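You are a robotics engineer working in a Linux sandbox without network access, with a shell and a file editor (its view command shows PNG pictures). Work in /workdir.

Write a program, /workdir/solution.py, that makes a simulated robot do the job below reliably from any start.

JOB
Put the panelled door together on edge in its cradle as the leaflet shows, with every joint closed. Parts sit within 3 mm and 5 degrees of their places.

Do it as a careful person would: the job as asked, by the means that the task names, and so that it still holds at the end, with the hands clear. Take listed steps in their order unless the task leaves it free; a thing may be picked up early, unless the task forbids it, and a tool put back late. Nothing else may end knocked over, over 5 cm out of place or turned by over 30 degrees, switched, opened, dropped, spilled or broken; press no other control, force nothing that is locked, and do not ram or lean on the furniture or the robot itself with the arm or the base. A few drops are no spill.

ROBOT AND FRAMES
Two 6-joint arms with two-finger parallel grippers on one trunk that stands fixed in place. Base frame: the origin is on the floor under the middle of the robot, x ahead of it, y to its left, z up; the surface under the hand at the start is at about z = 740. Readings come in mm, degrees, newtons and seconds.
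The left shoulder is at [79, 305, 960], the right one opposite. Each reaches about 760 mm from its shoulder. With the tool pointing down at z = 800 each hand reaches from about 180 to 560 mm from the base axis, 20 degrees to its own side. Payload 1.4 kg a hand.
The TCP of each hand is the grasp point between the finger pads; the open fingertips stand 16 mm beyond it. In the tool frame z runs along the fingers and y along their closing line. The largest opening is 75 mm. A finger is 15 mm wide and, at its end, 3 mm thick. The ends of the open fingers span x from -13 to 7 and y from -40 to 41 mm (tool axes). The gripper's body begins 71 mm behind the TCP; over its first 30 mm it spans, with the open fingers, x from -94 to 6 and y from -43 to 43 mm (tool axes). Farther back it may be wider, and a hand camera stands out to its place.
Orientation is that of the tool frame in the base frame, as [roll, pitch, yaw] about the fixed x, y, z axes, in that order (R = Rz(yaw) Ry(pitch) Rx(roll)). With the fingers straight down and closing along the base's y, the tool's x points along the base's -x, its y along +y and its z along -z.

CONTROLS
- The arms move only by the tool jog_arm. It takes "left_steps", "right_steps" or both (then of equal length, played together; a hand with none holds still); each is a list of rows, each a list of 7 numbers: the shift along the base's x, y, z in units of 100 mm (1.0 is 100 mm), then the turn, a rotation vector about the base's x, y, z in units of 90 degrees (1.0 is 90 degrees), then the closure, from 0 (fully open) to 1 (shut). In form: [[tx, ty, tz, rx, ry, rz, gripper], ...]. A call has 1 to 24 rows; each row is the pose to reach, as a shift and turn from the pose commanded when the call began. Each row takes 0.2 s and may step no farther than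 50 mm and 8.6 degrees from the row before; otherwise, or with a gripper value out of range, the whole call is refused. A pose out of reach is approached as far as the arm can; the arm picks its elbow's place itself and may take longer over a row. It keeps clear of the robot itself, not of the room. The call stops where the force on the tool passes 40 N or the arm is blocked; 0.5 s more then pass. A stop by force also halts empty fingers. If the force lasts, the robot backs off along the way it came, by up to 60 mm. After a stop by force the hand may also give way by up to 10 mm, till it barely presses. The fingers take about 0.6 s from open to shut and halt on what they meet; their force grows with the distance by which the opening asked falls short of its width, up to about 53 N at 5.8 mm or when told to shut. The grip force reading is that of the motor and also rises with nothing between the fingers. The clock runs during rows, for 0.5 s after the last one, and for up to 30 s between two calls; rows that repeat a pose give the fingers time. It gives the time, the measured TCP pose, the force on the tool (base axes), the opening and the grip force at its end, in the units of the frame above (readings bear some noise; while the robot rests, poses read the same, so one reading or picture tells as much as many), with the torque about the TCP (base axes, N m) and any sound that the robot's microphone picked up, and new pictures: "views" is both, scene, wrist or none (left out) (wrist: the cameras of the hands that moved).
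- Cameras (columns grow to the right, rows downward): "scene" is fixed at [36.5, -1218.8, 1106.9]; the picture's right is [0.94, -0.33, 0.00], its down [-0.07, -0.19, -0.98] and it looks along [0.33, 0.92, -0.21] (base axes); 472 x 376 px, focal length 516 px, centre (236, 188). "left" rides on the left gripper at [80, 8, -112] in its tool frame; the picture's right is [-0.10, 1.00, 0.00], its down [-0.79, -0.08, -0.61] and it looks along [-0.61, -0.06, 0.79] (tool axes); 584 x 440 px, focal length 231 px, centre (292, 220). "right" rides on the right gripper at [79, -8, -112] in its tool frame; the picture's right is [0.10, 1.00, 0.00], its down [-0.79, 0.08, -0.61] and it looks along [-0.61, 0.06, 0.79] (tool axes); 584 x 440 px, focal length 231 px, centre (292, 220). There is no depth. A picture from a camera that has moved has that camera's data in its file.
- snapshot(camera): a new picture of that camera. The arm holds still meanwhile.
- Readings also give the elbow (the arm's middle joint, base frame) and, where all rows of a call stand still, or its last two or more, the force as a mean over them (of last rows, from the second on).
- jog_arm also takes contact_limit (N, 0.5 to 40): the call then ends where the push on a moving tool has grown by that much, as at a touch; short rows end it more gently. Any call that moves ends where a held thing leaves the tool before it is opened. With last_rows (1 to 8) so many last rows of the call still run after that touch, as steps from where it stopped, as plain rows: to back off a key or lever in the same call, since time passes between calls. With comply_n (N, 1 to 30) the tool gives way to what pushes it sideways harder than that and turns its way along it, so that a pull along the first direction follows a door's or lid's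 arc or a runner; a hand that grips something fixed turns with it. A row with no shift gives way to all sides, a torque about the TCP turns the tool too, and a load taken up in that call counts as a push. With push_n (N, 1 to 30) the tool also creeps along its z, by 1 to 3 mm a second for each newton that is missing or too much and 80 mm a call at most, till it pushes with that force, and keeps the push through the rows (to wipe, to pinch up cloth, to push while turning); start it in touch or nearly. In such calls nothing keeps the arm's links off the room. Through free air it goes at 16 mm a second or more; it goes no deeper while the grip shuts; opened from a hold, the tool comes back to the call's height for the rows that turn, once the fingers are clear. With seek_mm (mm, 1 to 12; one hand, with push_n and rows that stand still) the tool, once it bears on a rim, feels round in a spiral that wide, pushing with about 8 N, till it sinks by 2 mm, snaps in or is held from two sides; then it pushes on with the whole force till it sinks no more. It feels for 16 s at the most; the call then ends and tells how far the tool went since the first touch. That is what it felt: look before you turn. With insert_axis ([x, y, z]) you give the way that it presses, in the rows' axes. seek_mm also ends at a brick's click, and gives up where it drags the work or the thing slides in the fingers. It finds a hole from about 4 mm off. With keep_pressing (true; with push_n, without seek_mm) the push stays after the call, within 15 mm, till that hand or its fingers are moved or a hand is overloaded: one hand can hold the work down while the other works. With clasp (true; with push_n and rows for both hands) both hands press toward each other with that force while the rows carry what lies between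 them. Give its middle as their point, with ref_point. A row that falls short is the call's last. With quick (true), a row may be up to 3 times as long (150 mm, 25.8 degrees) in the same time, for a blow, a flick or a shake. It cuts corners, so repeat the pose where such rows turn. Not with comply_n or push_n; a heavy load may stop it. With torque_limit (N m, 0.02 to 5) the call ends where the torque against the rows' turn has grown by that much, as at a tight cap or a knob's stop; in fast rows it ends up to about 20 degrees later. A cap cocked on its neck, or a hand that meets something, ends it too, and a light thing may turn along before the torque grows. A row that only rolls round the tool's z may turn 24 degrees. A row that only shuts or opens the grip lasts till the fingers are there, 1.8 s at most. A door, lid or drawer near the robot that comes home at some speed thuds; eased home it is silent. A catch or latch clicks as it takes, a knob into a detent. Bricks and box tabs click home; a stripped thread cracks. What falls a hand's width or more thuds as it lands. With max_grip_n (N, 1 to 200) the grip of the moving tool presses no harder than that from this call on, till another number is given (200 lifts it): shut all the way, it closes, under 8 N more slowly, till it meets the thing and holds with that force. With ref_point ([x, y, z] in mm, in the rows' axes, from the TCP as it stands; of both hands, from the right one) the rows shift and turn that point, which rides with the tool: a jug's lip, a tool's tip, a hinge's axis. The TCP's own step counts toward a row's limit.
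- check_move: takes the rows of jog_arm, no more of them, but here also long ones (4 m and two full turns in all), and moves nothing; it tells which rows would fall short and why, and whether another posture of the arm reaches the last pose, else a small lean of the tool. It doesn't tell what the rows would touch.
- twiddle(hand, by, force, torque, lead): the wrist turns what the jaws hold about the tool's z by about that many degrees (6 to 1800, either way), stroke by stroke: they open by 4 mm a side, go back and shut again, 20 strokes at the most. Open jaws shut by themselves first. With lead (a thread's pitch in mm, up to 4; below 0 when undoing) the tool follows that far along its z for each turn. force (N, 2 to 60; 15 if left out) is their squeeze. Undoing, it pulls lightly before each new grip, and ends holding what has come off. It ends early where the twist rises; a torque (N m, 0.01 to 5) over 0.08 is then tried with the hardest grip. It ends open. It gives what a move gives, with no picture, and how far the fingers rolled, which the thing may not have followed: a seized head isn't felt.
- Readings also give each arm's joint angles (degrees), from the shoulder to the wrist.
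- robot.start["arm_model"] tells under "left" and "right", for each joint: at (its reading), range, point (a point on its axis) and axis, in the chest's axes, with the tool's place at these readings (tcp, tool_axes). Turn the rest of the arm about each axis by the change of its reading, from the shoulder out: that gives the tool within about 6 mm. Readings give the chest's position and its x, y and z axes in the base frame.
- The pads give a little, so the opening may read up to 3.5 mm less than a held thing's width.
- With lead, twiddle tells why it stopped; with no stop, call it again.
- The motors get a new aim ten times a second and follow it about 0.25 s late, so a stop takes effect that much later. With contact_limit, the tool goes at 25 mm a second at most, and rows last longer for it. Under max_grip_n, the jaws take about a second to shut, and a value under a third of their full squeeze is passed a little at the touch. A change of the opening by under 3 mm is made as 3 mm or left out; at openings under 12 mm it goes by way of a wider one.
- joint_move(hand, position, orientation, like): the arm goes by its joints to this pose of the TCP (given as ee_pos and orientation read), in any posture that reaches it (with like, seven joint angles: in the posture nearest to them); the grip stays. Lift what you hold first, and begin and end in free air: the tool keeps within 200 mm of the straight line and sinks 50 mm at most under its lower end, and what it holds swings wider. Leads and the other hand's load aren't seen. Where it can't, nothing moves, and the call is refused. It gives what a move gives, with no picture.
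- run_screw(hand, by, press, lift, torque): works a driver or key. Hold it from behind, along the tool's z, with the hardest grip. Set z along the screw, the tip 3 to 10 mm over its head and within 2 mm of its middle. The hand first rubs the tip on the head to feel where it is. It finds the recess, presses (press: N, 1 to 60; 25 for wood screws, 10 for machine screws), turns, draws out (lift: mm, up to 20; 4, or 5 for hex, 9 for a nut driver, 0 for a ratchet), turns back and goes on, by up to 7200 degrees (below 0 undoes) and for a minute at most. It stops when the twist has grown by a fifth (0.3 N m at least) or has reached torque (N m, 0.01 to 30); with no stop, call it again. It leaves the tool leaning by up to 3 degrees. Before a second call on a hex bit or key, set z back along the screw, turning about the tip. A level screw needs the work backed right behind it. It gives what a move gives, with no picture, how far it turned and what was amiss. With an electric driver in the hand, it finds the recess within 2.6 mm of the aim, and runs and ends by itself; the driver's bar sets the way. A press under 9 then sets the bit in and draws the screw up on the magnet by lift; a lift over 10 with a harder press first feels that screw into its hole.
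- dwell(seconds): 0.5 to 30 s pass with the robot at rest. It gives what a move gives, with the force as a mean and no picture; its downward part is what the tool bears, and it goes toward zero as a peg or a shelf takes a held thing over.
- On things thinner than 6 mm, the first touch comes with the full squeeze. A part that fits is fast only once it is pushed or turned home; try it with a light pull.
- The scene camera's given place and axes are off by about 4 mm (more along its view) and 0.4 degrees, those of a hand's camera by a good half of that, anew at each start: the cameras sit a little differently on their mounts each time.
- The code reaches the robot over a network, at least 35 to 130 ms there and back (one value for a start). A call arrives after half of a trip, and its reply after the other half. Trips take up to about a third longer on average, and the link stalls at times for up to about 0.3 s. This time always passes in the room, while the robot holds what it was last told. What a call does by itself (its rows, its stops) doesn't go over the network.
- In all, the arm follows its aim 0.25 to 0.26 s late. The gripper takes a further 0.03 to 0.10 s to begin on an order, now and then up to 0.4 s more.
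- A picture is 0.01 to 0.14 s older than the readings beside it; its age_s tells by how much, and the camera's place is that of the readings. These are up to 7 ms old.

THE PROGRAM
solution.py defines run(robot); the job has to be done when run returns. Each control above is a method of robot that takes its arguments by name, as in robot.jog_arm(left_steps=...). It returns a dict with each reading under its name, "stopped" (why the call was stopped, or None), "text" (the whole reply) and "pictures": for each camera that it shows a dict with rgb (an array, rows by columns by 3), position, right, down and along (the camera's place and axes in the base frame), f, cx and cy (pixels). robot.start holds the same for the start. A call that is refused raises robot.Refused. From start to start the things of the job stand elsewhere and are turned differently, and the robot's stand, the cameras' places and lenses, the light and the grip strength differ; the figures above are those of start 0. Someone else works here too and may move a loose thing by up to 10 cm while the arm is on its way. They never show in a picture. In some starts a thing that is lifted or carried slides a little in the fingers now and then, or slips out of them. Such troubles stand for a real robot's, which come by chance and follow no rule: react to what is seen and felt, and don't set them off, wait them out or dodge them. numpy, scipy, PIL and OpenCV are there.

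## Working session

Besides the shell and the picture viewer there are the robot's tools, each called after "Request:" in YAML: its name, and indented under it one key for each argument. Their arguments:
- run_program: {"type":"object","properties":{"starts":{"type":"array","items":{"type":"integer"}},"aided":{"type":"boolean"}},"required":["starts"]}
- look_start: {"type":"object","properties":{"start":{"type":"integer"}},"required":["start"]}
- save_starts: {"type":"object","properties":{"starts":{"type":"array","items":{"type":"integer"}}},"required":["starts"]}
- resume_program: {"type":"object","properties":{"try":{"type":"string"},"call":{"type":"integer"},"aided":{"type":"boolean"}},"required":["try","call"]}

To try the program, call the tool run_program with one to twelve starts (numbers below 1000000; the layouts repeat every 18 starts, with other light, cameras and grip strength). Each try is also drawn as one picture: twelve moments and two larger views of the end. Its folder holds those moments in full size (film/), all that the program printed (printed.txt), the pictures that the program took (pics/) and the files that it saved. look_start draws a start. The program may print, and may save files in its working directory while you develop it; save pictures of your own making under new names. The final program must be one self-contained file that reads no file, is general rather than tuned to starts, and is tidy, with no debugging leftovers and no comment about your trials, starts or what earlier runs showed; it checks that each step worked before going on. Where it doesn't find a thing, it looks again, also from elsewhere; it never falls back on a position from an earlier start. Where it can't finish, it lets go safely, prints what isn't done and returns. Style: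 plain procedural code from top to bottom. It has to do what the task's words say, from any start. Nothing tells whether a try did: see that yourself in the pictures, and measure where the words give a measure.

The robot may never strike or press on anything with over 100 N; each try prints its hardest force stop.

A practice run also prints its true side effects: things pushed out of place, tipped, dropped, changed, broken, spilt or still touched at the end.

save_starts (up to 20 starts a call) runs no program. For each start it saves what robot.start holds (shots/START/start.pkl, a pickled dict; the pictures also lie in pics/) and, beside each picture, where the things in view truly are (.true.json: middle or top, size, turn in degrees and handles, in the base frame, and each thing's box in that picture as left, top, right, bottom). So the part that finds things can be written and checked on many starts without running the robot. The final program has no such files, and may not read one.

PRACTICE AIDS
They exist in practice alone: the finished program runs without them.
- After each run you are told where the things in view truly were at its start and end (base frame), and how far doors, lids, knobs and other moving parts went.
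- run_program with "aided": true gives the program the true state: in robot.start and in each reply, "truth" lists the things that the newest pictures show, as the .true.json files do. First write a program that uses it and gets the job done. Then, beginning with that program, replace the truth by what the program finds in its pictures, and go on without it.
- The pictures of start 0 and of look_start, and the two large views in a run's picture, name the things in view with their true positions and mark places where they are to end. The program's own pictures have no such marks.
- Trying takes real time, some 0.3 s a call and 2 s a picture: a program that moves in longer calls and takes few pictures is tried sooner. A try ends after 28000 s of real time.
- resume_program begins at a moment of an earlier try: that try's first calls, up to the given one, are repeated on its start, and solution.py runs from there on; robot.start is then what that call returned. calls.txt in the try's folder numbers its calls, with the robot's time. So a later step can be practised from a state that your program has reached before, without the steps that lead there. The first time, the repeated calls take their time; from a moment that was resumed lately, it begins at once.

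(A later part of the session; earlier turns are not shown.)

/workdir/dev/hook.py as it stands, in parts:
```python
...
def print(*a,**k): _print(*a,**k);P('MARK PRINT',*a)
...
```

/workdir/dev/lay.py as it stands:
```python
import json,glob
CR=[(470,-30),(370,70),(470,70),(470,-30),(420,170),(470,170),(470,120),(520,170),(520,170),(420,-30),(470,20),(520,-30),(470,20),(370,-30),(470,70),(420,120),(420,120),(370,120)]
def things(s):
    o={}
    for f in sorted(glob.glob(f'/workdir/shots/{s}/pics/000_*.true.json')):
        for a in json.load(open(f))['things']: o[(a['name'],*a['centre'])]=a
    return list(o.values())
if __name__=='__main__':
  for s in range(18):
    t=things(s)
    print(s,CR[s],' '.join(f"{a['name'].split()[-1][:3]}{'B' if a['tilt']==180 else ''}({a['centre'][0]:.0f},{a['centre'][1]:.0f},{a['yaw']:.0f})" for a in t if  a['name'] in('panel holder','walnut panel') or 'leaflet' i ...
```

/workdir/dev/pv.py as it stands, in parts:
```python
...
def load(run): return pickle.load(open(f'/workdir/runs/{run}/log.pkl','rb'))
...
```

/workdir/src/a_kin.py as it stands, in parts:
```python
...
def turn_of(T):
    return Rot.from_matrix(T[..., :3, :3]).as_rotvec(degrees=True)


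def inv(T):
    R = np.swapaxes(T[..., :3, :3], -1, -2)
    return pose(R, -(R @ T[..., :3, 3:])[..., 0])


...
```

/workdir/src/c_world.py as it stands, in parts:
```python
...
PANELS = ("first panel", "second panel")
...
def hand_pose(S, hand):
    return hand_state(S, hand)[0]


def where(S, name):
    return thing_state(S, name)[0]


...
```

```bash
cd /workdir; cat dev/hook.py dev/watch.py dev/build.py dev/base.py; ls dev; nproc; free -g
```

```text
import pickle as _pickle, copy as _copy, traceback as _tb
np.set_printoptions(precision=2,suppress=True,linewidth=200)
_LOG=[];_G=SimpleNamespace(out=None,calls=0,checks=0,t=0,cpu0=0,S=None)
def P(*a):
    if _G.out is None: _G.out=open('out.txt','w')
    _print(f'[{_G.calls}]',*a,file=_G.out,flush=True)
def _dump(S):
    d={k:v for k,v in vars(S).items() if k!='robot'}
    return _pickle.dumps(d)
class _Spy:
    def __init__(s,r): s.r=r;s.start=r.start;s.Refused=r.Refused
    def __getattr__(s,n):
        f=getattr(s.r,n)
        if n=='check_move':
            def c(**k):
                r=f(**k);_G.checks+=1
                if 'short' in r['text']: P('CHECK',r['text'][:150])
                return r
            return c
        def g(**k):
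            st=_dump(_G.S) if _G.S is not None else None
            r=f(**k);_G.calls+=1;_G.t=r.get('t',_G.t)
            if st is not None and not r.get('pictures'): st=_pickle.dumps({a:b for a,b in _pickle.loads(st).items() if a!='P'})
            _LOG.append(dict(n=_G.calls,name=n,args=k,reply=r,S=st))
            if r.get('stopped'): P('STOPPED',r['stopped'])
            return r
        return g
def _mark(S,tag):
    P('MARK',tag,f't={_G.t} cpu={_time.process_time()-_G.cpu0:.0f} real={_time.monotonic()-_G.t0:.0f} checks={_G.checks}')
    open(f'state_{_G.calls}.pkl','wb').write(_dump(S))
_run0=run;_new0=new_state
def new_state(robot):
    if _STATE is not None: _G.calls=_STATE[0];_G.S=SimpleNamespace(robot=robot,**_pickle.loads(_STATE[1]))
    else: _G.S=_new0(robot)
    return _G.S
def run(robot):
    _watchdog(2000);_G.cpu0=_time.process_time();_G.t0=_time.monotonic();_G.verbose=0
    try: _run0(_Spy(robot))
    except BaseException as e:
        P(_tb.format_exc());print('EXC',repr(e)[:200])
    _mark(_G.S,'end')
    _pickle.dump(_LOG,open('log.pkl','wb'))
    _sig.alarm(0)
_look0=look
def look(S,hand):
    v=_look0(S,hand)
    P('look',hand,' '.join(f"{n[:3]}{n[-3:]}:{a}/{b:.2f}" for n,(a,b) in v['seen'].items()),'LOST '+','.join(v['lost']) if v['lost'] else '')
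    _LOG[-1]['after']=_dump(S)
    return v
_refit0=refit
def refit(S,view,name,*a):
    T=where(S,name);b=view['seen'].get(name);_refit0(S,view,name,*a)
    if view['seen'].get(name) is not b: P('REFIT',name,'%.2f>%.2f'%(b[1] if b else 0,view['seen'][name][1]),(inv(T)@where(S,name))[:3,3].round(1),turn_of(inv(T)@where(S,name)).round(1))
_move0=move
def move(S,hand,Q):
    _move0(S,hand,Q);a=S.arms[hand]
    if getattr(_G,'verbose',1): P('move',hand,len(Q),'err',Q[-1]-a.q,'sag',a.sag)
def rel(S,name,point=(0,0,0)):
    T=inv(seat(S,name))@where(S,name)
    return "d=%.1f %.1f %.1f t=%.1f %.1f %.1f"%(*(apply(T,point)-point),*turn_of(T))
def force(S,h):
    r=[l['reply'] for l in _LOG if l['name']!='snapshot'][-1]
    return "F=%.0f %.0f %.0f w=%.1f"%(*(r.get(h+"_mean force") or r[h+"_force"]),r[h+"_width"])
def desc(o,goal=pose()):
    if not o: return '----NONE----'
    c=o.cost;hs=o.hand[0]
    while o.then: o=o.then;hs+=o.hand[0]
    g=inv(o.flip)@o.grasp;T=goal@g;z=T[:3,2]
    return f"{hs} c{c:.1f} p{g[1,3]:.0f},{g[2,3]:.0f} dir{np.degrees(np.arctan2(z[1],z[0])):.0f}/{np.degrees(np.arccos(-z[2])):.0f}{'u' if T[2,0]>.01 else ''} h{o.height:.0f}"
def _wrap(n,after):
    f=globals()[n]
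    def g(S,*a,**k):
        r=f(S,*a,**k);after(S,r,*a,**k);return r
    globals()[n]=g
def _held(S): return ' | '.join(rel(S,a.holds,foot_of(a.holds))+' '+force(S,h) for h,a in S.arms.items() if a.holds)
_wrap('place',lambda S,r,*a,**k:P('place',_held(S)))
_wrap('press',lambda S,r,n,ps,F,p,**k:P('press',np.array(F,float).reshape(-1,3)[-1],_held(S)))
_wrap('poke',lambda S,r,n,b,*a:P('poke',b.round(1),_held(S)))
_wrap('watch',lambda S,r,*a,**k:P('   watch',_held(S)))
_wrap('plan_part',lambda S,r,n,*a,**k:P('plan',n,desc(r,seat(S,n))))
_wrap('close_on',lambda S,r,n,h,*a,**k:P('hold',n,h,r,force(S,h)))
_wrap('turn_holder',lambda S,r,*a:P('MARK holder turn',S.holder_turn))
_wrap('sort_sticks',lambda S,r,*a:_mark(S,'sorted'))
_wrap('fetch',lambda S,r,n:_mark(S,'fetched '+n))
_wrap('hand_over',lambda S,r,n,*a:_mark(S,'handed'))
_wrap('check_door',lambda S,r:_mark(S,'checked %d '%len(S.done)+' '.join('%.1f/%.1f'%tuple(ends(S,n)[:,2]) for n in S.done[-1:])))
_print=print
def print(*a,**k): _print(*a,**k);P('MARK PRINT',*a)
_back0=back_off
def back_off(S):
    P('TRACE',' < '.join(f'{f.name}:{f.lineno}' for f in _tb.extract_tb(_sys.exc_info()[2])[::-1] if f.name!='g'));_back0(S)

import os as _os, threading as _th, time as _time, sys as _sys, signal as _sig
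class _Timeout(BaseException): pass
def _watchdog(limit):
    def f():
        t0=_time.monotonic()
        e=_th.Event()
        while _time.monotonic()-t0<limit+40: e.wait(2)
        print('WATCHDOG kill',flush=True); _os._exit(3)
    _th.Thread(target=f,daemon=True).start()
    def g(*a): raise _Timeout()
    try:
        _sig.signal(_sig.SIGALRM,g); _sig.alarm(int(limit))
    except Exception as e: print('no alarm',e)
import sys,glob,base64,zlib
# build.py EXPERIMENT [RUN CALL]
src=''.join(open(f).read() for f in sorted(glob.glob('/workdir/src/*.py')))
if sys.argv[1]=='final': open('/workdir/solution.py','w').write(src);sys.exit()
st='_STATE=None\n'
if len(sys.argv)>2:
    b=open(f'/workdir/runs/{sys.argv[2]}/state_{sys.argv[3]}.pkl','rb').read()
    st=f'import base64,zlib\n_STATE=({sys.argv[3]},zlib.decompress(base64.b64decode("{base64.b64encode(zlib.compress(b)).decode()}")))\n'
open('/workdir/solution.py','w').write(src+'\n'+open('/workdir/dev/watch.py').read()+open('/workdir/dev/hook.py').read()+st+open(f'/workdir/dev/{sys.argv[1]}.py').read())
import pickle,json,sys,time,glob,os
sys.path.insert(0,'/workdir/dev');from sheet import sheet
from lay import CR,things
for _f in sorted(glob.glob('/workdir/src/*.py')): exec(compile(open(_f).read(),_f,'exec'))
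np.set_printoptions(precision=2,suppress=True,linewidth=200)
def truth_world(s,ts=None):
    W={'cradle':pose(None,(*CR[s%18],740))};n={'rail':0,'panel':0};A=rot(-90*EZ)
    for t in ts or things(s%18):
        R=rot(t['yaw']*EZ);c=t['centre']
        if t['name']=='ash stile': W['top stile' if t['tilt']>90 else 'bottom stile']=pose(R@A,c)
        if t['name']=='ash muntin': W['muntin']=pose(R@rot(90*EX)@A,c)
        if t['name']=='ash rail':
            T=pose(R@rot(90*EX)@A,c)
            if T[1,1]<0: T=T@pose(rot(180*EZ))
            W[('first','second')[n['rail']]+' rail']=T;n['rail']+=1
        if t['name']=='walnut panel': W[('first','second')[n['panel']]+' panel']=pose(R@A,c);n['panel']+=1
    if 'second panel' in W:
        a,b=W['first panel'],W['second panel'];W['holder']=pose(a[:3,:3],(*(a[:2,3]+b[:2,3])/2,740))
    return W
def overlay(S,view,names=None,s=2,gam=.8):
    C=camera_state(S,view)[0];order=list(S.things)
    ed=visible_edges(view,scene_from(S,view,C),[order.index(n) for n in names or order],4)
    im=cv2.resize((255*(view['rgb']/255)**gam).astype('u1'),None,fx=s,fy=s,interpolation=cv2.INTER_CUBIC)
    if len(ed['uv']):
        pl,st=edge_profiles(view,ed,4);q=nearest_edges(pl,st,.9)[1][:,(pl.shape[1]-1)//2]
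        for uv,k in zip(ed['uv'],q): cv2.circle(im,tuple(np.round(((uv+.5)*s-.5)*16).astype(int)),12,(0,255,255) if k>.3 else (255,0,0),-1,cv2.LINE_AA,4)
    return np.ascontiguousarray(im[::-1,::-1])
base.py
build.py
c.py
cal1.py
cal2.py
cal3.py
cal4.py
ex10.py
ex11.py
ex12.py
ex13.py
ex2.py
ex3.py
ex4.py
ex5.py
ex6.py
ex7.py
ex8.py
ex9.py
hook.py
kin0.py
kp.py
lay.py
mock.py
mock0.py
models0.py
o.sh
ortho.py
ov.py
ov0.png
ov1.png
ov2.png
ov3.png
ov4.png
ov5.png
pv.py
reach.py
s.png
s1.png
sheet.py
stand.py
sub.py
t1.py
t10.py
t11.py
t12.py
t13.py
t14.py
t15.py
t16.py
t17.py
t18.py
t19.py
t2.py
t20.py
t21.py
t22.py
t23.py
t24.py
t25.py
t26.py
t27.py
t28.py
t29.py
t3.py
t30.py
t31.py
t32.py
t4.py
t5.py
t6.py
t7.py
t8.py
t9.py
watch.py
2
               total        used        free      shared  buff/cache   available
Mem:               3           0           2           0           1           3
Swap:              0           0           0
```

```bash
cd /workdir; grep -E 'MARK|plan|STOP|TRACE|CHECK' runs/030_start50/out.txt | cut -c1-170; cat dev/pv.py dev/o.sh dev/c.py dev/t25.py; ls runs/030_start50
```

```text
[26] MARK sorted t=48.9 cpu=3 real=23 checks=15
[26] plan bottom stile l c0.4 p0,3 dir-98/0 h0
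[37] MARK fetched bottom stile t=69.6 cpu=4 real=32 checks=21
[66] MARK checked 1 -0.1/0.0 t=112.2 cpu=7 real=62 checks=38
[68] plan first rail r c1.3 p0,-17 dir-0/75 h0
[77] MARK fetched first rail t=134.8 cpu=7 real=71 checks=44
[98] MARK checked 2 -0.6/-0.6 t=170.7 cpu=10 real=96 checks=55
[101] plan second rail l c3.8 p-0,39 dir-0/65 h0
[111] MARK fetched second rail t=202.1 cpu=11 real=107 checks=63
[132] MARK checked 3 0.3/0.3 t=239.7 cpu=13 real=134 checks=74
[134] plan muntin r c0.2 p0,-17 dir-0/70 h0
[144] MARK fetched muntin t=263.7 cpu=14 real=143 checks=81
[168] MARK checked 4 -0.6/-0.6 t=303.7 cpu=16 real=170 checks=93
[171] plan first panel ----NONE----
[171] plan first panel r c4.4 p20,66 dir90/70 h24
[171] plan second panel r c4.1 p0,66 dir90/80 h24
[171] plan first panel r c7.5 p10,66 dir90/75 h60
[171] plan second panel ----NONE----
[171] plan first panel ----NONE----
[171] plan second panel ----NONE----
[171] plan first panel ----NONE----
[171] plan second panel ----NONE----
[171] plan first panel lr c9.5 p0,52 dir90/95 h60
[171] plan second panel ----NONE----
[171] plan first panel lr c8.4 p0,52 dir90/95 h60
[171] plan second panel ----NONE----
[193] MARK holder turn -24.30387255431386
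[193] plan first panel r c4.3 p20,66 dir90/70 h24
[205] MARK fetched first panel t=382.1 cpu=28 real=207 checks=112
[302] MARK PRINT Trying again: the first panel doesn't go in.
[302] TRACE put_in:1629 < run:1706
[310] plan first panel r c4.5 p22,69 dir89/71 h24
[310] MARK fetched first panel t=552.2 cpu=47 real=341 checks=152
[337] MARK checked 5 -1.5/-1.5 t=592.2 cpu=53 real=374 checks=163
[340] plan second panel r c3.9 p0,66 dir90/80 h24
[358] MARK fetched second panel t=632.4 cpu=55 real=387 checks=179
[428] MARK checked 6 -0.6/-0.5 t=755.1 cpu=77 real=499 checks=205
[431] plan top stile l c2.0 p0,3 dir-90/35 h0
[442] MARK fetched top stile t=782.4 cpu=78 real=509 checks=214
[517] MARK checked 5 0.6/1.0 t=893.5 cpu=90 real=627 checks=245
[582] MARK PRINT Trying again: I can't find the first panel and the second panel.
[582] TRACE survey:1051 < find_missing:1111 < fetch:1420 < run:1702
[644] MARK PRINT Trying again: I can't find the first panel and the second panel.
[644] TRACE survey:1051 < find_missing:1111 < fetch:1420 < run:1702
[706] MARK PRINT Trying again: I can't find the first panel and the second panel.
[706] TRACE survey:1051 < find_missing:1111 < fetch:1420 < run:1702
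[768] MARK PRINT Trying again: I can't find the first panel and the second panel.
[768] TRACE survey:1051 < find_missing:1111 < fetch:1420 < run:1702
[830] MARK PRINT Trying again: I can't find the first panel and the second panel.
[830] TRACE survey:1051 < find_missing:1111 < fetch:1420 < run:1702
[838] MARK PRINT Not in place: first panel, second panel.
[838] MARK end t=1385.0 cpu=102 real=835 checks=423
# pv.py RUN call,call,... [cols] [scale] [crop u0,v0,u1,v1 in upright picture] : pictures with overlay
exec(open('/workdir/dev/base.py').read())
def load(run): return pickle.load(open(f'/workdir/runs/{run}/log.pkl','rb'))
def state(l,key='after'):
    S=SimpleNamespace(**pickle.loads(l.get(key) or l['S']))
    S.robot=SimpleNamespace(start={'pictures':l['reply']['pictures']},snapshot=lambda camera:l['reply'])
    return S,take_view(S,l['args']['camera'])
if __name__=='__main__':
    L={l["n"]:l for l in load(sys.argv[1])};ims=[];sc=float(sys.argv[4]) if len(sys.argv)>4 else 1
    for k in sys.argv[2].split(','):
        raw=k.endswith('r');l=L[int(k.rstrip('r'))];S,v=state(l)
        im=overlay(S,v,s=sc) if not raw else np.ascontiguousarray(cv2.resize((255*(v['rgb']/255)**.8).astype('u1'),None,fx=sc,fy=sc,interpolation=cv2.INTER_CUBIC)[::-1,::-1])
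        if len(sys.argv)>5: a,b,c,d=[int(float(t)*sc) for t in sys.argv[5].split(',')];im=np.ascontiguousarray(im[b:d,a:c])
        cv2.putText(im,k,(5,20),0,.7,(255,255,0),2);ims.append(im)
    sheet(ims,int(sys.argv[3]) if len(sys.argv)>3 else 3,'/workdir/dev/s.png')
#!/bin/bash
# o.sh RUNPREFIX [from call] : out.txt without looks
for f in /workdir/runs/$1*/out.txt; do echo "== $f"; awk -v a=${2:-0} -v b=${3:-99999} '{ if (match($0,/^\[[0-9]+\]/)) n=substr($0,2,RLENGTH-2)+0; if (n>=a && n<=b) print }' $f | grep -v -E '\^\^|~~|^ +File "solution.py", line [0-9]+, in (g|_main|_ex)$' | ( [ -n "$LOOK" ] && cat || grep -v '\] look' ) | cut -c1-${W:-170}; done
import sys,re
for l in sys.stdin:
    l=re.sub(r'-?\d+\.\d+',lambda m:'%.1f'%float(m.group()),l.rstrip());l=re.sub(r'(first|second|bottom|top) (rail|stile|panel) d=|muntin d=','d=',l)
    print(re.sub(r' +',' ',l).replace('[ ','[').replace(' ]',']').replace('turn=','t=').replace('np.float64',''))
# replay looks of a run with the present code : t25.py RUN calls
exec(open('/workdir/dev/pv.py').read().split("if __name__")[0])
L={l['n']:l for l in load(sys.argv[1])};ims=[]
for k in sys.argv[2].split(','):
    l=L[int(k)];S=SimpleNamespace(**pickle.loads(l['S']))
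    S.robot=SimpleNamespace(snapshot=lambda camera:l['reply'])
    b={n:where(S,n) for n in S.things};t=time.time();v=look(S,l['args']['camera'])
    print(k,f'{time.time()-t:.2f}',{n:(a,round(q,2)) for n,(a,q) in v['seen'].items()},v['lost'])
    for n in b:
        d=inv(b[n])@where(S,n)
        if np.abs(d[:3,3]).max()>2: print('   ',n,d[:3,3],turn_of(d))
    ims.append(overlay(S,v,s=1))
sheet(ims,3,'/workdir/dev/s.png')
calls.txt
film
film.png
log.pkl
out.txt
pics
printed.txt
solution.py
state_111.pkl
state_132.pkl
state_144.pkl
state_168.pkl
state_205.pkl
state_26.pkl
state_310.pkl
state_337.pkl
state_358.pkl
state_37.pkl
state_428.pkl
state_442.pkl
state_517.pkl
state_66.pkl
state_77.pkl
state_838.pkl
state_98.pkl
```

```bash
cd /workdir; LOOK=1 dev/o.sh 030_start50 255 372 | cut -c1-190
```

```text
== /workdir/runs/030_start50/out.txt
[255] look left cradle:116/0.87 topile:66/0.89 botile:157/0.69 holder:38/0.85 firnel:150/0.40 secnel:17/0.58 firail:53/0.36 muntin:129/0.66 
[255]    watch d=0.3 1.0 145.0 t=0.0 -0.2 0.1 F=8 6 4 w=5.4
[256] press [-0. -0. -4.] d=-3.3 0.5 141.8 t=0.5 1.0 -0.1 F=7 4 7 w=5.4
[257] look right firnel:185/0.64 
[258] look left cradle:116/0.86 topile:66/0.89 botile:158/0.68 holder:38/0.88 firnel:147/0.40 secnel:17/0.58 firail:53/0.63 muntin:124/0.35 
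[258]    watch d=-2.2 -0.9 143.4 t=0.7 0.8 -0.1 F=7 4 7 w=5.4
[259] poke [ 0.3 -1.2 -0.  -0.5 -0.1  0.2] d=0.5 0.9 145.3 t=0.2 -0.2 0.2 F=8 6 4 w=5.4
[260] look right firnel:185/0.65 
[261] look left cradle:117/0.87 topile:66/0.90 botile:158/0.68 holder:38/0.87 firnel:152/0.40 secnel:17/0.61 firail:51/0.49 muntin:129/0.68 
[261]    watch d=-1.6 2.4 144.8 t=0.1 -0.0 0.3 F=8 6 4 w=5.4
[262] poke [-0.4 -1.6 -0.  -0.6  0.2  0.1] d=-0.3 0.3 145.0 t=-0.1 -0.1 -0.1 F=8 6 4 w=5.4
[263] look right firnel:185/0.62 
[264] look left cradle:116/0.87 topile:66/0.90 botile:158/0.68 holder:39/0.84 firnel:149/0.40 secnel:17/0.60 firail:53/0.30 muntin:125/0.68 
[264]    watch d=-1.2 0.5 145.2 t=-0.1 -0.1 -0.1 F=8 6 4 w=5.4
[265] press [-0. -0. -4.] d=-1.9 0.6 142.5 t=0.3 0.1 0.3 F=4 4 4 w=5.4
[266] look right firnel:186/0.64 
[267] look left cradle:118/0.86 topile:66/0.90 botile:157/0.67 holder:38/0.88 firnel:149/0.40 secnel:17/0.58 firail:53/0.69 muntin:124/0.69 
[267]    watch d=-1.5 0.2 144.3 t=0.4 -0.0 0.2 F=4 4 4 w=5.4
[268] press [0. 0. 0.] d=-2.3 -0.6 155.9 t=0.4 -0.0 0.3 F=-9 -6 -5 w=5.4
[268]    watch d=-2.3 -0.6 155.9 t=0.4 -0.0 0.3 F=-9 -6 -5 w=5.4
[269] poke [0. 0. 0. 0. 0. 0.] d=0.1 0.2 144.9 t=0.2 -0.0 -0.2 F=8 5 4 w=5.4
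[270] look right firnel:185/0.64 
[271] look left cradle:116/0.88 topile:67/0.91 botile:160/0.70 holder:38/0.87 firnel:150/0.42 secnel:18/0.57 firail:53/0.38 muntin:125/0.67 
[271]    watch d=-0.4 0.6 145.0 t=0.4 0.0 -0.1 F=8 5 4 w=5.4
[272] press [-0. -0. -4.] d=-3.3 -0.5 141.5 t=0.3 0.6 0.2 F=-6 -3 3 w=5.4
[273] look right firnel:186/0.65 
[274] look left cradle:116/0.87 topile:67/0.91 botile:160/0.67 holder:38/0.86 firnel:150/0.40 secnel:18/0.58 firail:53/0.68 muntin:121/0.36 
[274]    watch d=-2.8 -1.0 143.5 t=0.5 0.5 0.2 F=-6 -3 3 w=5.4
[275] poke [-0.1 -0.2 -0.  -0.2  0.   0.2] d=-0.9 0.4 144.8 t=0.3 0.2 0.1 F=8 5 4 w=5.4
[276] look right firnel:188/0.64 
[277] look left cradle:118/0.86 topile:66/0.89 botile:160/0.68 holder:37/0.87 firnel:151/0.41 secnel:18/0.56 firail:54/0.33 muntin:125/0.59 
[277]    watch d=-2.0 1.5 145.2 t=0.3 0.3 0.2 F=8 5 4 w=5.4
[278] poke [ 0.7 -0.6 -0.  -0.5 -0.2  0.1] d=0.8 0.6 145.3 t=0.1 -0.2 -0.2 F=7 5 4 w=5.4
[279] look right firnel:186/0.62 
[280] look left cradle:115/0.88 topile:66/0.92 botile:158/0.68 holder:37/0.90 firnel:152/0.39 secnel:19/0.60 firail:53/0.36 muntin:129/0.66 
[280]    watch d=-0.8 1.6 145.3 t=0.1 -0.1 -0.1 F=7 5 4 w=5.4
[281] press [-0. -0. -4.] d=-4.2 1.3 142.0 t=0.6 0.5 0.8 F=7 4 7 w=5.4
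[282] look right firnel:184/0.64 
[283] look left cradle:117/0.85 topile:66/0.92 botile:157/0.68 holder:37/0.80 firnel:149/0.40 secnel:18/0.61 firail:53/0.68 muntin:122/0.51 
[283]    watch d=-3.0 0.1 143.5 t=0.8 0.3 0.8 F=7 4 7 w=5.4
[284] poke [ 0.3 -0.9 -0.  -0.6 -0.1  0.2] d=0.8 1.3 145.6 t=0.1 -0.1 -0.1 F=8 6 4 w=5.4
[285] look right firnel:186/0.62 
[286] look left cradle:116/0.85 topile:66/0.90 botile:159/0.68 holder:37/0.71 firnel:152/0.42 secnel:19/0.55 firail:98/0.47 muntin:130/0.56 
[286]    watch d=-1.5 2.2 145.4 t=0.1 0.2 -0.0 F=8 6 4 w=5.4
[287] poke [-0.3 -1.7 -0.  -0.6  0.   0.3] d=0.3 0.7 144.6 t=-0.0 -0.2 0.2 F=8 5 4 w=5.4
[288] look right firnel:185/0.65 
[289] look left cradle:117/0.86 topile:66/0.91 botile:158/0.63 holder:37/0.83 firnel:151/0.39 secnel:18/0.61 firail:100/0.68 muntin:126/0.51 
[289]    watch d=-0.5 0.9 144.5 t=-0.1 -0.2 0.2 F=8 5 4 w=5.4
[290] press [-0. -0. -4.] d=-2.6 0.2 142.0 t=0.3 0.6 -0.3 F=1 1 2 w=5.4
[291] look right firnel:186/0.65 
[292] look left cradle:116/0.87 topile:66/0.92 botile:159/0.63 holder:38/0.84 firnel:151/0.40 secnel:18/0.62 firail:101/0.56 LOST muntin
[292]    watch d=-2.4 -0.1 143.5 t=0.4 0.5 -0.3 F=1 1 2 w=5.4
[293] poke [-0.5 -2.3 -0.  -0.6  0.1  0.2] d=-1.8 -1.1 145.2 t=-0.2 0.4 -0.0 F=8 5 4 w=5.4
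[294] look right firnel:186/0.64 
[295] look left cradle:118/0.87 topile:66/0.92 botile:160/0.68 holder:37/0.84 firnel:150/0.40 secnel:20/0.57 firail:101/0.39 muntin:126/0.65 
[295]    watch d=-2.7 0.1 145.5 t=-0.1 0.5 0.1 F=8 5 4 w=5.4
[296] poke [ 0.4 -1.8 -0.  -0.5 -0.   0.2] d=-0.5 -0.6 144.9 t=-0.1 0.0 -0.0 F=8 6 4 w=5.4
[297] look right firnel:184/0.63 
[298] look left cradle:118/0.87 topile:66/0.92 botile:161/0.69 holder:37/0.84 firnel:152/0.40 secnel:20/0.61 firail:101/0.44 muntin:126/0.65 
[298]    watch d=-1.0 0.0 145.2 t=-0.0 0.0 0.0 F=8 6 4 w=5.4
[299] press [-0. -0. -4.] d=-3.3 0.4 142.7 t=0.2 0.8 -0.3 F=4 3 5 w=5.4
[300] look right firnel:186/0.64 
[301] look left cradle:115/0.85 topile:66/0.91 botile:160/0.69 holder:37/0.83 firnel:151/0.40 secnel:20/0.57 firail:100/0.63 muntin:123/0.55 
[301]    watch d=-3.8 0.9 144.5 t=0.4 0.8 -0.3 F=4 3 5 w=5.4
[302] press [0. 0. 0.] d=-3.6 0.9 155.2 t=0.5 0.7 -0.4 F=-7 -5 -4 w=5.4
[302]    watch d=-3.6 0.9 155.2 t=0.5 0.7 -0.4 F=-7 -5 -4 w=5.4
[302] MARK PRINT Trying again: the first panel doesn't go in.
[302] TRACE put_in:1629 < run:1706
[306] look left cradle:116/0.83 topile:65/0.88 botile:159/0.63 holder:38/0.60 firnel:145/0.41 secnel:21/0.31 firail:104/0.33 LOST muntin
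[310] look right firnel:187/0.63 
[310] plan first panel r c4.5 p22,69 dir89/71 h24
[310] MARK fetched first panel t=552.2 cpu=47 real=341 checks=152
[312] look right firnel:185/0.62 
[314] look left cradle:78/0.79 topile:141/0.86 botile:54/0.69 firnel:170/0.38 firail:150/0.50 muntin:132/0.64 
[315] poke [0. 0. 0. 0. 0. 0.] d=0.5 1.7 144.3 t=0.6 -0.6 -0.1 F=7 6 3 w=5.4
[316] look right firnel:185/0.65 
[317] look left cradle:78/0.79 topile:142/0.87 botile:54/0.66 firnel:177/0.37 firail:145/0.47 muntin:128/0.58 
[317]    watch d=0.8 1.5 142.8 t=0.5 -0.5 -0.2 F=7 6 3 w=5.4
[318] press [-0. -0. -4.] d=-3.1 -5.1 121.0 t=-1.7 1.3 0.1 F=0 1 -1 w=5.4
[319] look right firnel:186/0.63 firail:6/0.43 
[320] look left cradle:80/0.80 topile:141/0.88 botile:54/0.65 firnel:172/0.36 firail:136/0.47 LOST muntin
[320]    watch d=-1.6 -5.4 121.8 t=-1.4 0.9 -0.0 F=0 1 -1 w=5.4
[321] press [ 0.   0.  -0.5] d=-1.4 -1.0 107.5 t=-0.6 0.4 0.0 F=8 5 1 w=5.4
[322] look right firnel:187/0.65 firail:8/0.65 
[323] look left cradle:78/0.68 topile:141/0.84 botile:53/0.66 firnel:170/0.34 muntin:108/0.36 LOST first rail
[323]    watch d=-0.6 -1.4 106.4 t=-0.8 0.4 -0.2 F=8 5 1 w=5.4
[324] press [ 0.   0.  -0.5] d=-0.0 -1.2 79.5 t=-0.4 0.1 -0.2 F=8 5 1 w=5.4
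[325] look right topile:19/0.65 firnel:160/0.64 firail:16/0.95 muntin:6/0.60 
[326] look left cradle:80/0.79 topile:141/0.87 botile:55/0.65 firnel:157/0.31 firail:124/0.52 muntin:95/0.53 
[326]    watch d=0.1 -1.5 79.0 t=-0.5 0.1 -0.2 F=8 5 1 w=5.4
[327] press [ 0.   0.  -0.5] d=0.5 -1.1 58.3 t=-0.1 -0.2 -0.2 F=1 1 2 w=5.4
[328] look right topile:28/0.50 firnel:79/0.59 firail:11/0.19 muntin:98/0.45 
[329] look left cradle:78/0.81 topile:141/0.88 botile:54/0.64 firnel:150/0.31 firail:116/0.53 muntin:86/0.56 
[329]    watch d=1.0 -1.7 58.5 t=-0.3 -0.4 -0.2 F=1 1 2 w=5.4
[330] press [ 0.   0.  -0.5] d=1.4 -1.4 26.7 t=-0.2 -0.4 -0.3 F=1 1 2 w=5.4
[331] look right topile:41/0.64 muntin:116/0.58 
[332] look left cradle:78/0.81 topile:142/0.87 botile:54/0.63 firnel:135/0.35 firail:104/0.59 muntin:83/0.64 
[332]    watch d=1.0 -2.1 27.2 t=-0.4 -0.6 -0.2 F=1 1 2 w=5.4
[337] look right cradle:120/0.68 topile:12/0.98 botile:134/0.60 holder:36/0.94 firnel:117/0.40 secnel:85/0.40 firail:73/0.54 muntin:169/0.62 secail:185/0.67 
[337] MARK checked 5 -1.5/-1.5 t=592.2 cpu=53 real=374 checks=163
[340] plan second panel r c3.9 p0,66 dir90/80 h24
[344] look right cradle:65/0.82 topile:43/0.64 botile:46/0.60 holder:10/0.39 firnel:24/0.31 firail:43/0.53 muntin:125/0.67 secail:51/0.64 LOST second panel
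[350] look right cradle:68/0.81 topile:39/0.68 botile:36/0.54 holder:4/0.47 firnel:47/0.49 firail:45/0.54 muntin:131/0.67 secail:37/0.66 LOST second panel
[356] hold second panel right True F=-3 1 -1 w=10.4
[358] look right cradle:66/0.78 topile:39/0.70 botile:32/0.53 firnel:50/0.45 secnel:138/0.57 firail:48/0.52 muntin:127/0.70 secail:15/0.60 
[358] MARK fetched second panel t=632.4 cpu=55 real=387 checks=179
[360] look right  LOST second panel
[362] look left cradle:102/0.84 topile:98/0.95 botile:118/0.57 secnel:164/0.24 firail:32/0.32 muntin:115/0.34 secail:101/0.48 LOST first panel
[363] poke [0. 0. 0. 0. 0. 0.] d=43.6 7.9 172.0 t=2.4 -10.1 -1.6 F=5 2 5 w=10.4
[364] look right  LOST second panel
[365] look left cradle:100/0.87 topile:98/0.95 botile:119/0.58 secnel:155/0.27 firail:31/0.33 muntin:116/0.36 LOST first panel,second rail
[365]    watch d=42.2 7.8 172.3 t=2.5 -9.8 -1.6 F=5 2 5 w=10.4
[366] poke [-8.  -7.9 -0.  -2.4  8.   1.6] d=-20.2 -4.0 146.8 t=-2.1 10.0 2.4 F=7 0 4 w=10.3
[367] look right  LOST second panel,first rail
[368] look left cradle:102/0.84 topile:98/0.93 botile:115/0.69 firnel:67/0.28 secnel:171/0.20 firail:31/0.40 muntin:102/0.36 secail:87/0.56 
[368]    watch d=-19.6 -5.0 146.7 t=-2.9 9.8 2.5 F=7 0 4 w=10.3
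[369] poke [ 8.  -3.8 -0.  -0.3 -2.  -0.7] d=-2.4 -2.1 141.1 t=-0.3 -0.0 -0.3 F=0 -0 2 w=10.3
[370] look right  LOST second panel
[371] look left cradle:101/0.87 topile:99/0.94 botile:115/0.68 firnel:67/0.38 secnel:161/0.29 firail:36/0.51 muntin:105/0.42 secail:96/0.57 
[371]    watch d=-2.5 2.1 141.8 t=0.8 -0.3 -0.3 F=0 -0 2 w=10.3
[372] press [-0. -0. -4.] d=-5.4 0.3 142.1 t=-0.1 1.1 0.2 F=-2 0 1 w=10.3
```

```bash
cd /workdir; python3 dev/pv.py 030_start50 337,344,350,358,360,362 3 1
```

```text
(no output)
```

View /workdir/dev/s.png

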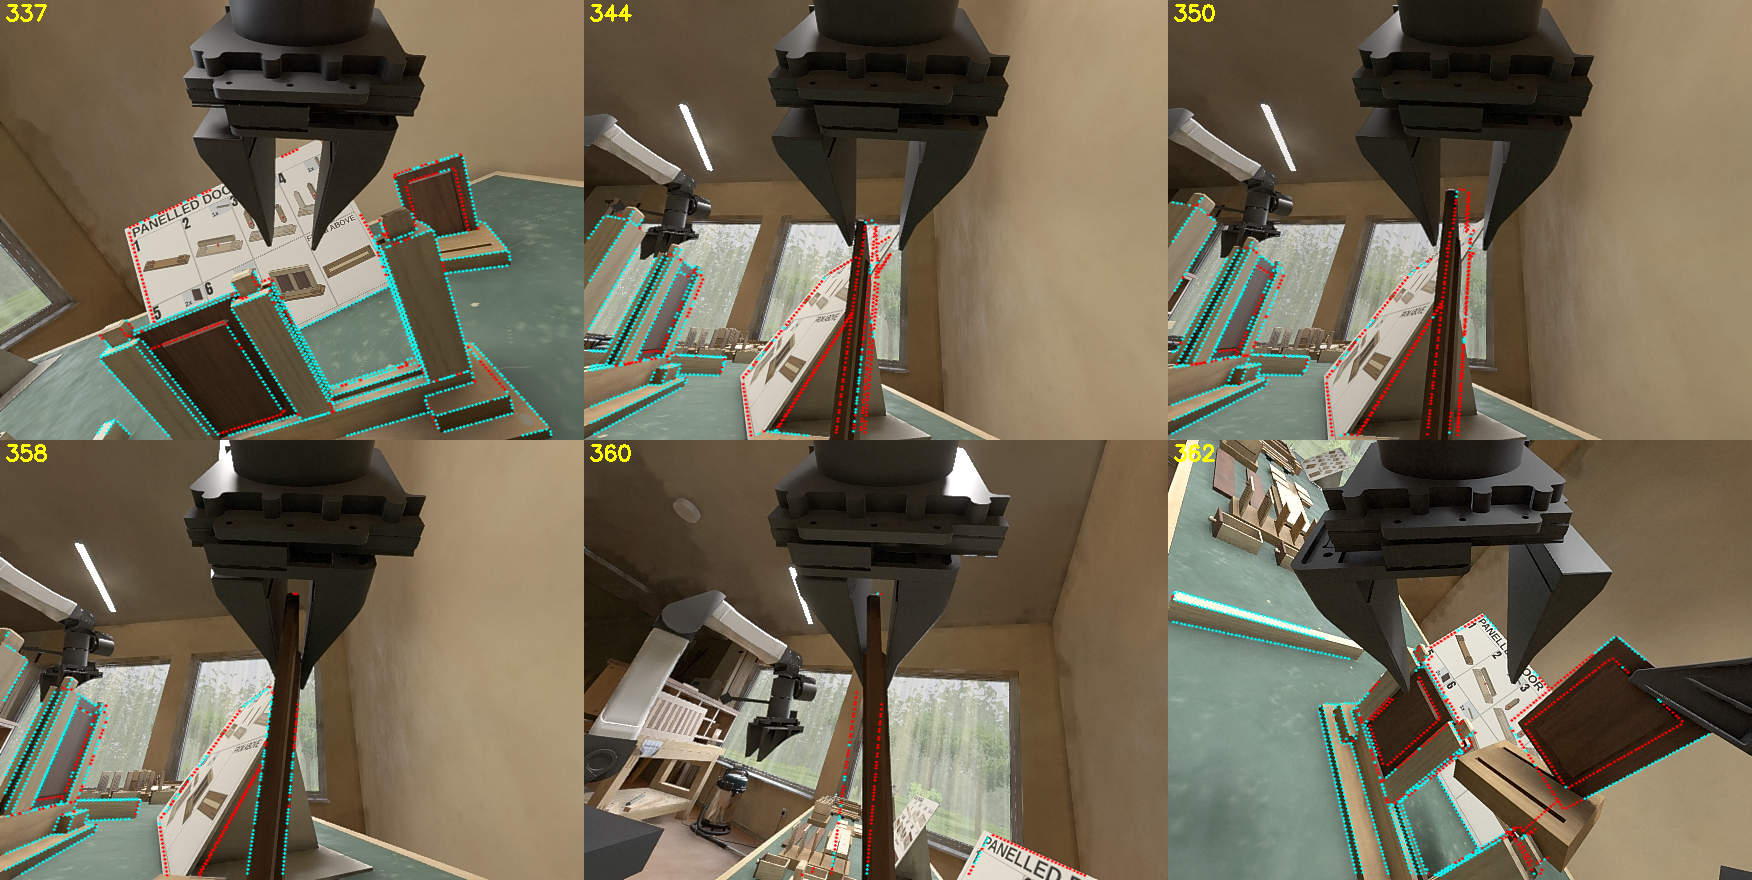

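```bash
cd /workdir; cat > dev/t33.py <<'E'
exec(open('/workdir/dev/pv.py').read().split("if __name__")[0])
L={l['n']:l for l in load('030_start50')}
for k in (193,205,337,344,350,358):
    l=L[k]
    if 'after' not in l: continue
    S=SimpleNamespace(**pickle.loads(l['after']))
    H=where(S,'holder');print(k,'holder',H[:3,3],turn_of(H))
    for p in PANELS:
        T=inv(H)@where(S,p);print('   ',p,T[:3,3],turn_of(T))
    T=inv(H)@hand_pose(S,'right');print('   hand',T[:3,3],'y',T[:3,1],'z',T[:3,2])
for k in range(351,358):
    l=L[k];S=SimpleNamespace(**pickle.loads(l['S']));T=inv(H)@hand_pose(S,'right');print(k,l['name'],'before: hand',T[:3,3],'y',T[:3,1].round(3),l['reply'].get('right_width'),l['reply'].get('right_force'))
E
python3 dev/t33.py; python3 dev/pv.py 030_start50 337r,362r 2 4 330,120,560,400; grep -i -E 'holder|panel' runs/030_start50/printed.txt | head
```

```text
193 holder [ 670.36 -186.25  740.02] [  0.05   0.08 -21.08]
    first panel [-26.31   0.17  83.01] [-0.07 -0.09  0.13]
    second panel [27.74 -0.52 83.02] [0.36 0.95 0.04]
   hand [-59.78 -38.16 262.65] y [-0.7  -0.57 -0.43] z [ 0.2   0.42 -0.89]
205 holder [ 670.77 -187.02  739.93] [  0.1    0.09 -21.11]
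    first panel [-25.11 -11.3   98.7 ] [-1.67  0.31  1.25]
    second panel [27.67 -0.69 82.76] [ 0.31  1.31 -0.37]
   hand [-25.79  21.14 166.08] y [-1. -0.  0.] z [-0.    0.94 -0.35]
337 holder [ 670.65 -187.71  739.9 ] [  0.06  -0.06 -21.51]
    first panel [-306.63  221.03  115.57] [-0.01 -0.06 21.16]
    second panel [29.03 -1.27 82.86] [ 0.21  1.41 -0.07]
   hand [-285.91   99.01  232.24] y [-0.25  0.86  0.45] z [ 0.41  0.51 -0.75]
344 holder [ 670.24 -188.66  740.16] [  0.15  -0.01 -21.6 ]
    first panel [-306.68  220.4   114.9 ] [-0.12 -0.08 21.12]
    second panel [29.4  -1.32 82.61] [ 0.13  1.35 -0.07]
   hand [ 33.93 -48.27 155.59] y [-1.    0.01  0.02] z [ 0.01  0.99 -0.17]
350 holder [ 670.19 -189.53  740.21] [  0.17   0.   -21.67]
    first panel [-306.87  220.09  114.75] [-0.16 -0.09 21.15]
    second panel [29.47 -1.32 82.58] [ 0.11  1.34 -0.06]
   hand [ 29.28 -23.9  150.19] y [-1.    0.    0.03] z [-0.    0.98 -0.17]
358 holder [ 670.19 -190.01  740.21] [  0.17   0.   -21.7 ]
    first panel [-306.94  219.99  114.81] [-0.15 -0.11 21.16]
    second panel [19.19 -1.55 86.31] [0.29 4.87 1.39]
   hand [ 24.34  -4.46 147.14] y [-1.    0.    0.08] z [-0.01  0.98 -0.2 ]
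351 jog_arm before: hand [ 29.11 -23.45 150.19] y [-1.    0.    0.03] 29.3 [-12.9, -0.2, 1.3]
352 jog_arm before: hand [ 28.9   -2.43 143.41] y [-1.   -0.01  0.03] 29.3 [6.9, -2.5, -1.4]
353 jog_arm before: hand [ 29.24  -2.6  135.81] y [-1.    0.01  0.05] 29.3 [1.9, -0.8, -1.9]
354 jog_arm before: hand [ 29.97  -2.06 141.02] y [-1.    0.01  0.04] 29.3 [2.0, -0.7, -1.3]
355 jog_arm before: hand [ 30.09  -1.85 141.41] y [-1.    0.    0.04] 29.3 [5.4, 0.4, -1.4]
356 jog_arm before: hand [ 31.36  -1.45 145.27] y [-1.    0.    0.03] 10.4 [-4.6, 0.6, -0.9]
357 jog_arm before: hand [ 29.72  -1.85 144.32] y [-1.   -0.    0.03] 10.4 [-3.2, 0.6, -6.0]
Trying again: the first panel doesn't go in.
Trying again: I can't find the first panel and the second panel.
Trying again: I can't find the first panel and the second panel.
Trying again: I can't find the first panel and the second panel.
Trying again: I can't find the first panel and the second panel.
Trying again: I can't find the first panel and the second panel.
Not in place: first panel, second panel.
```

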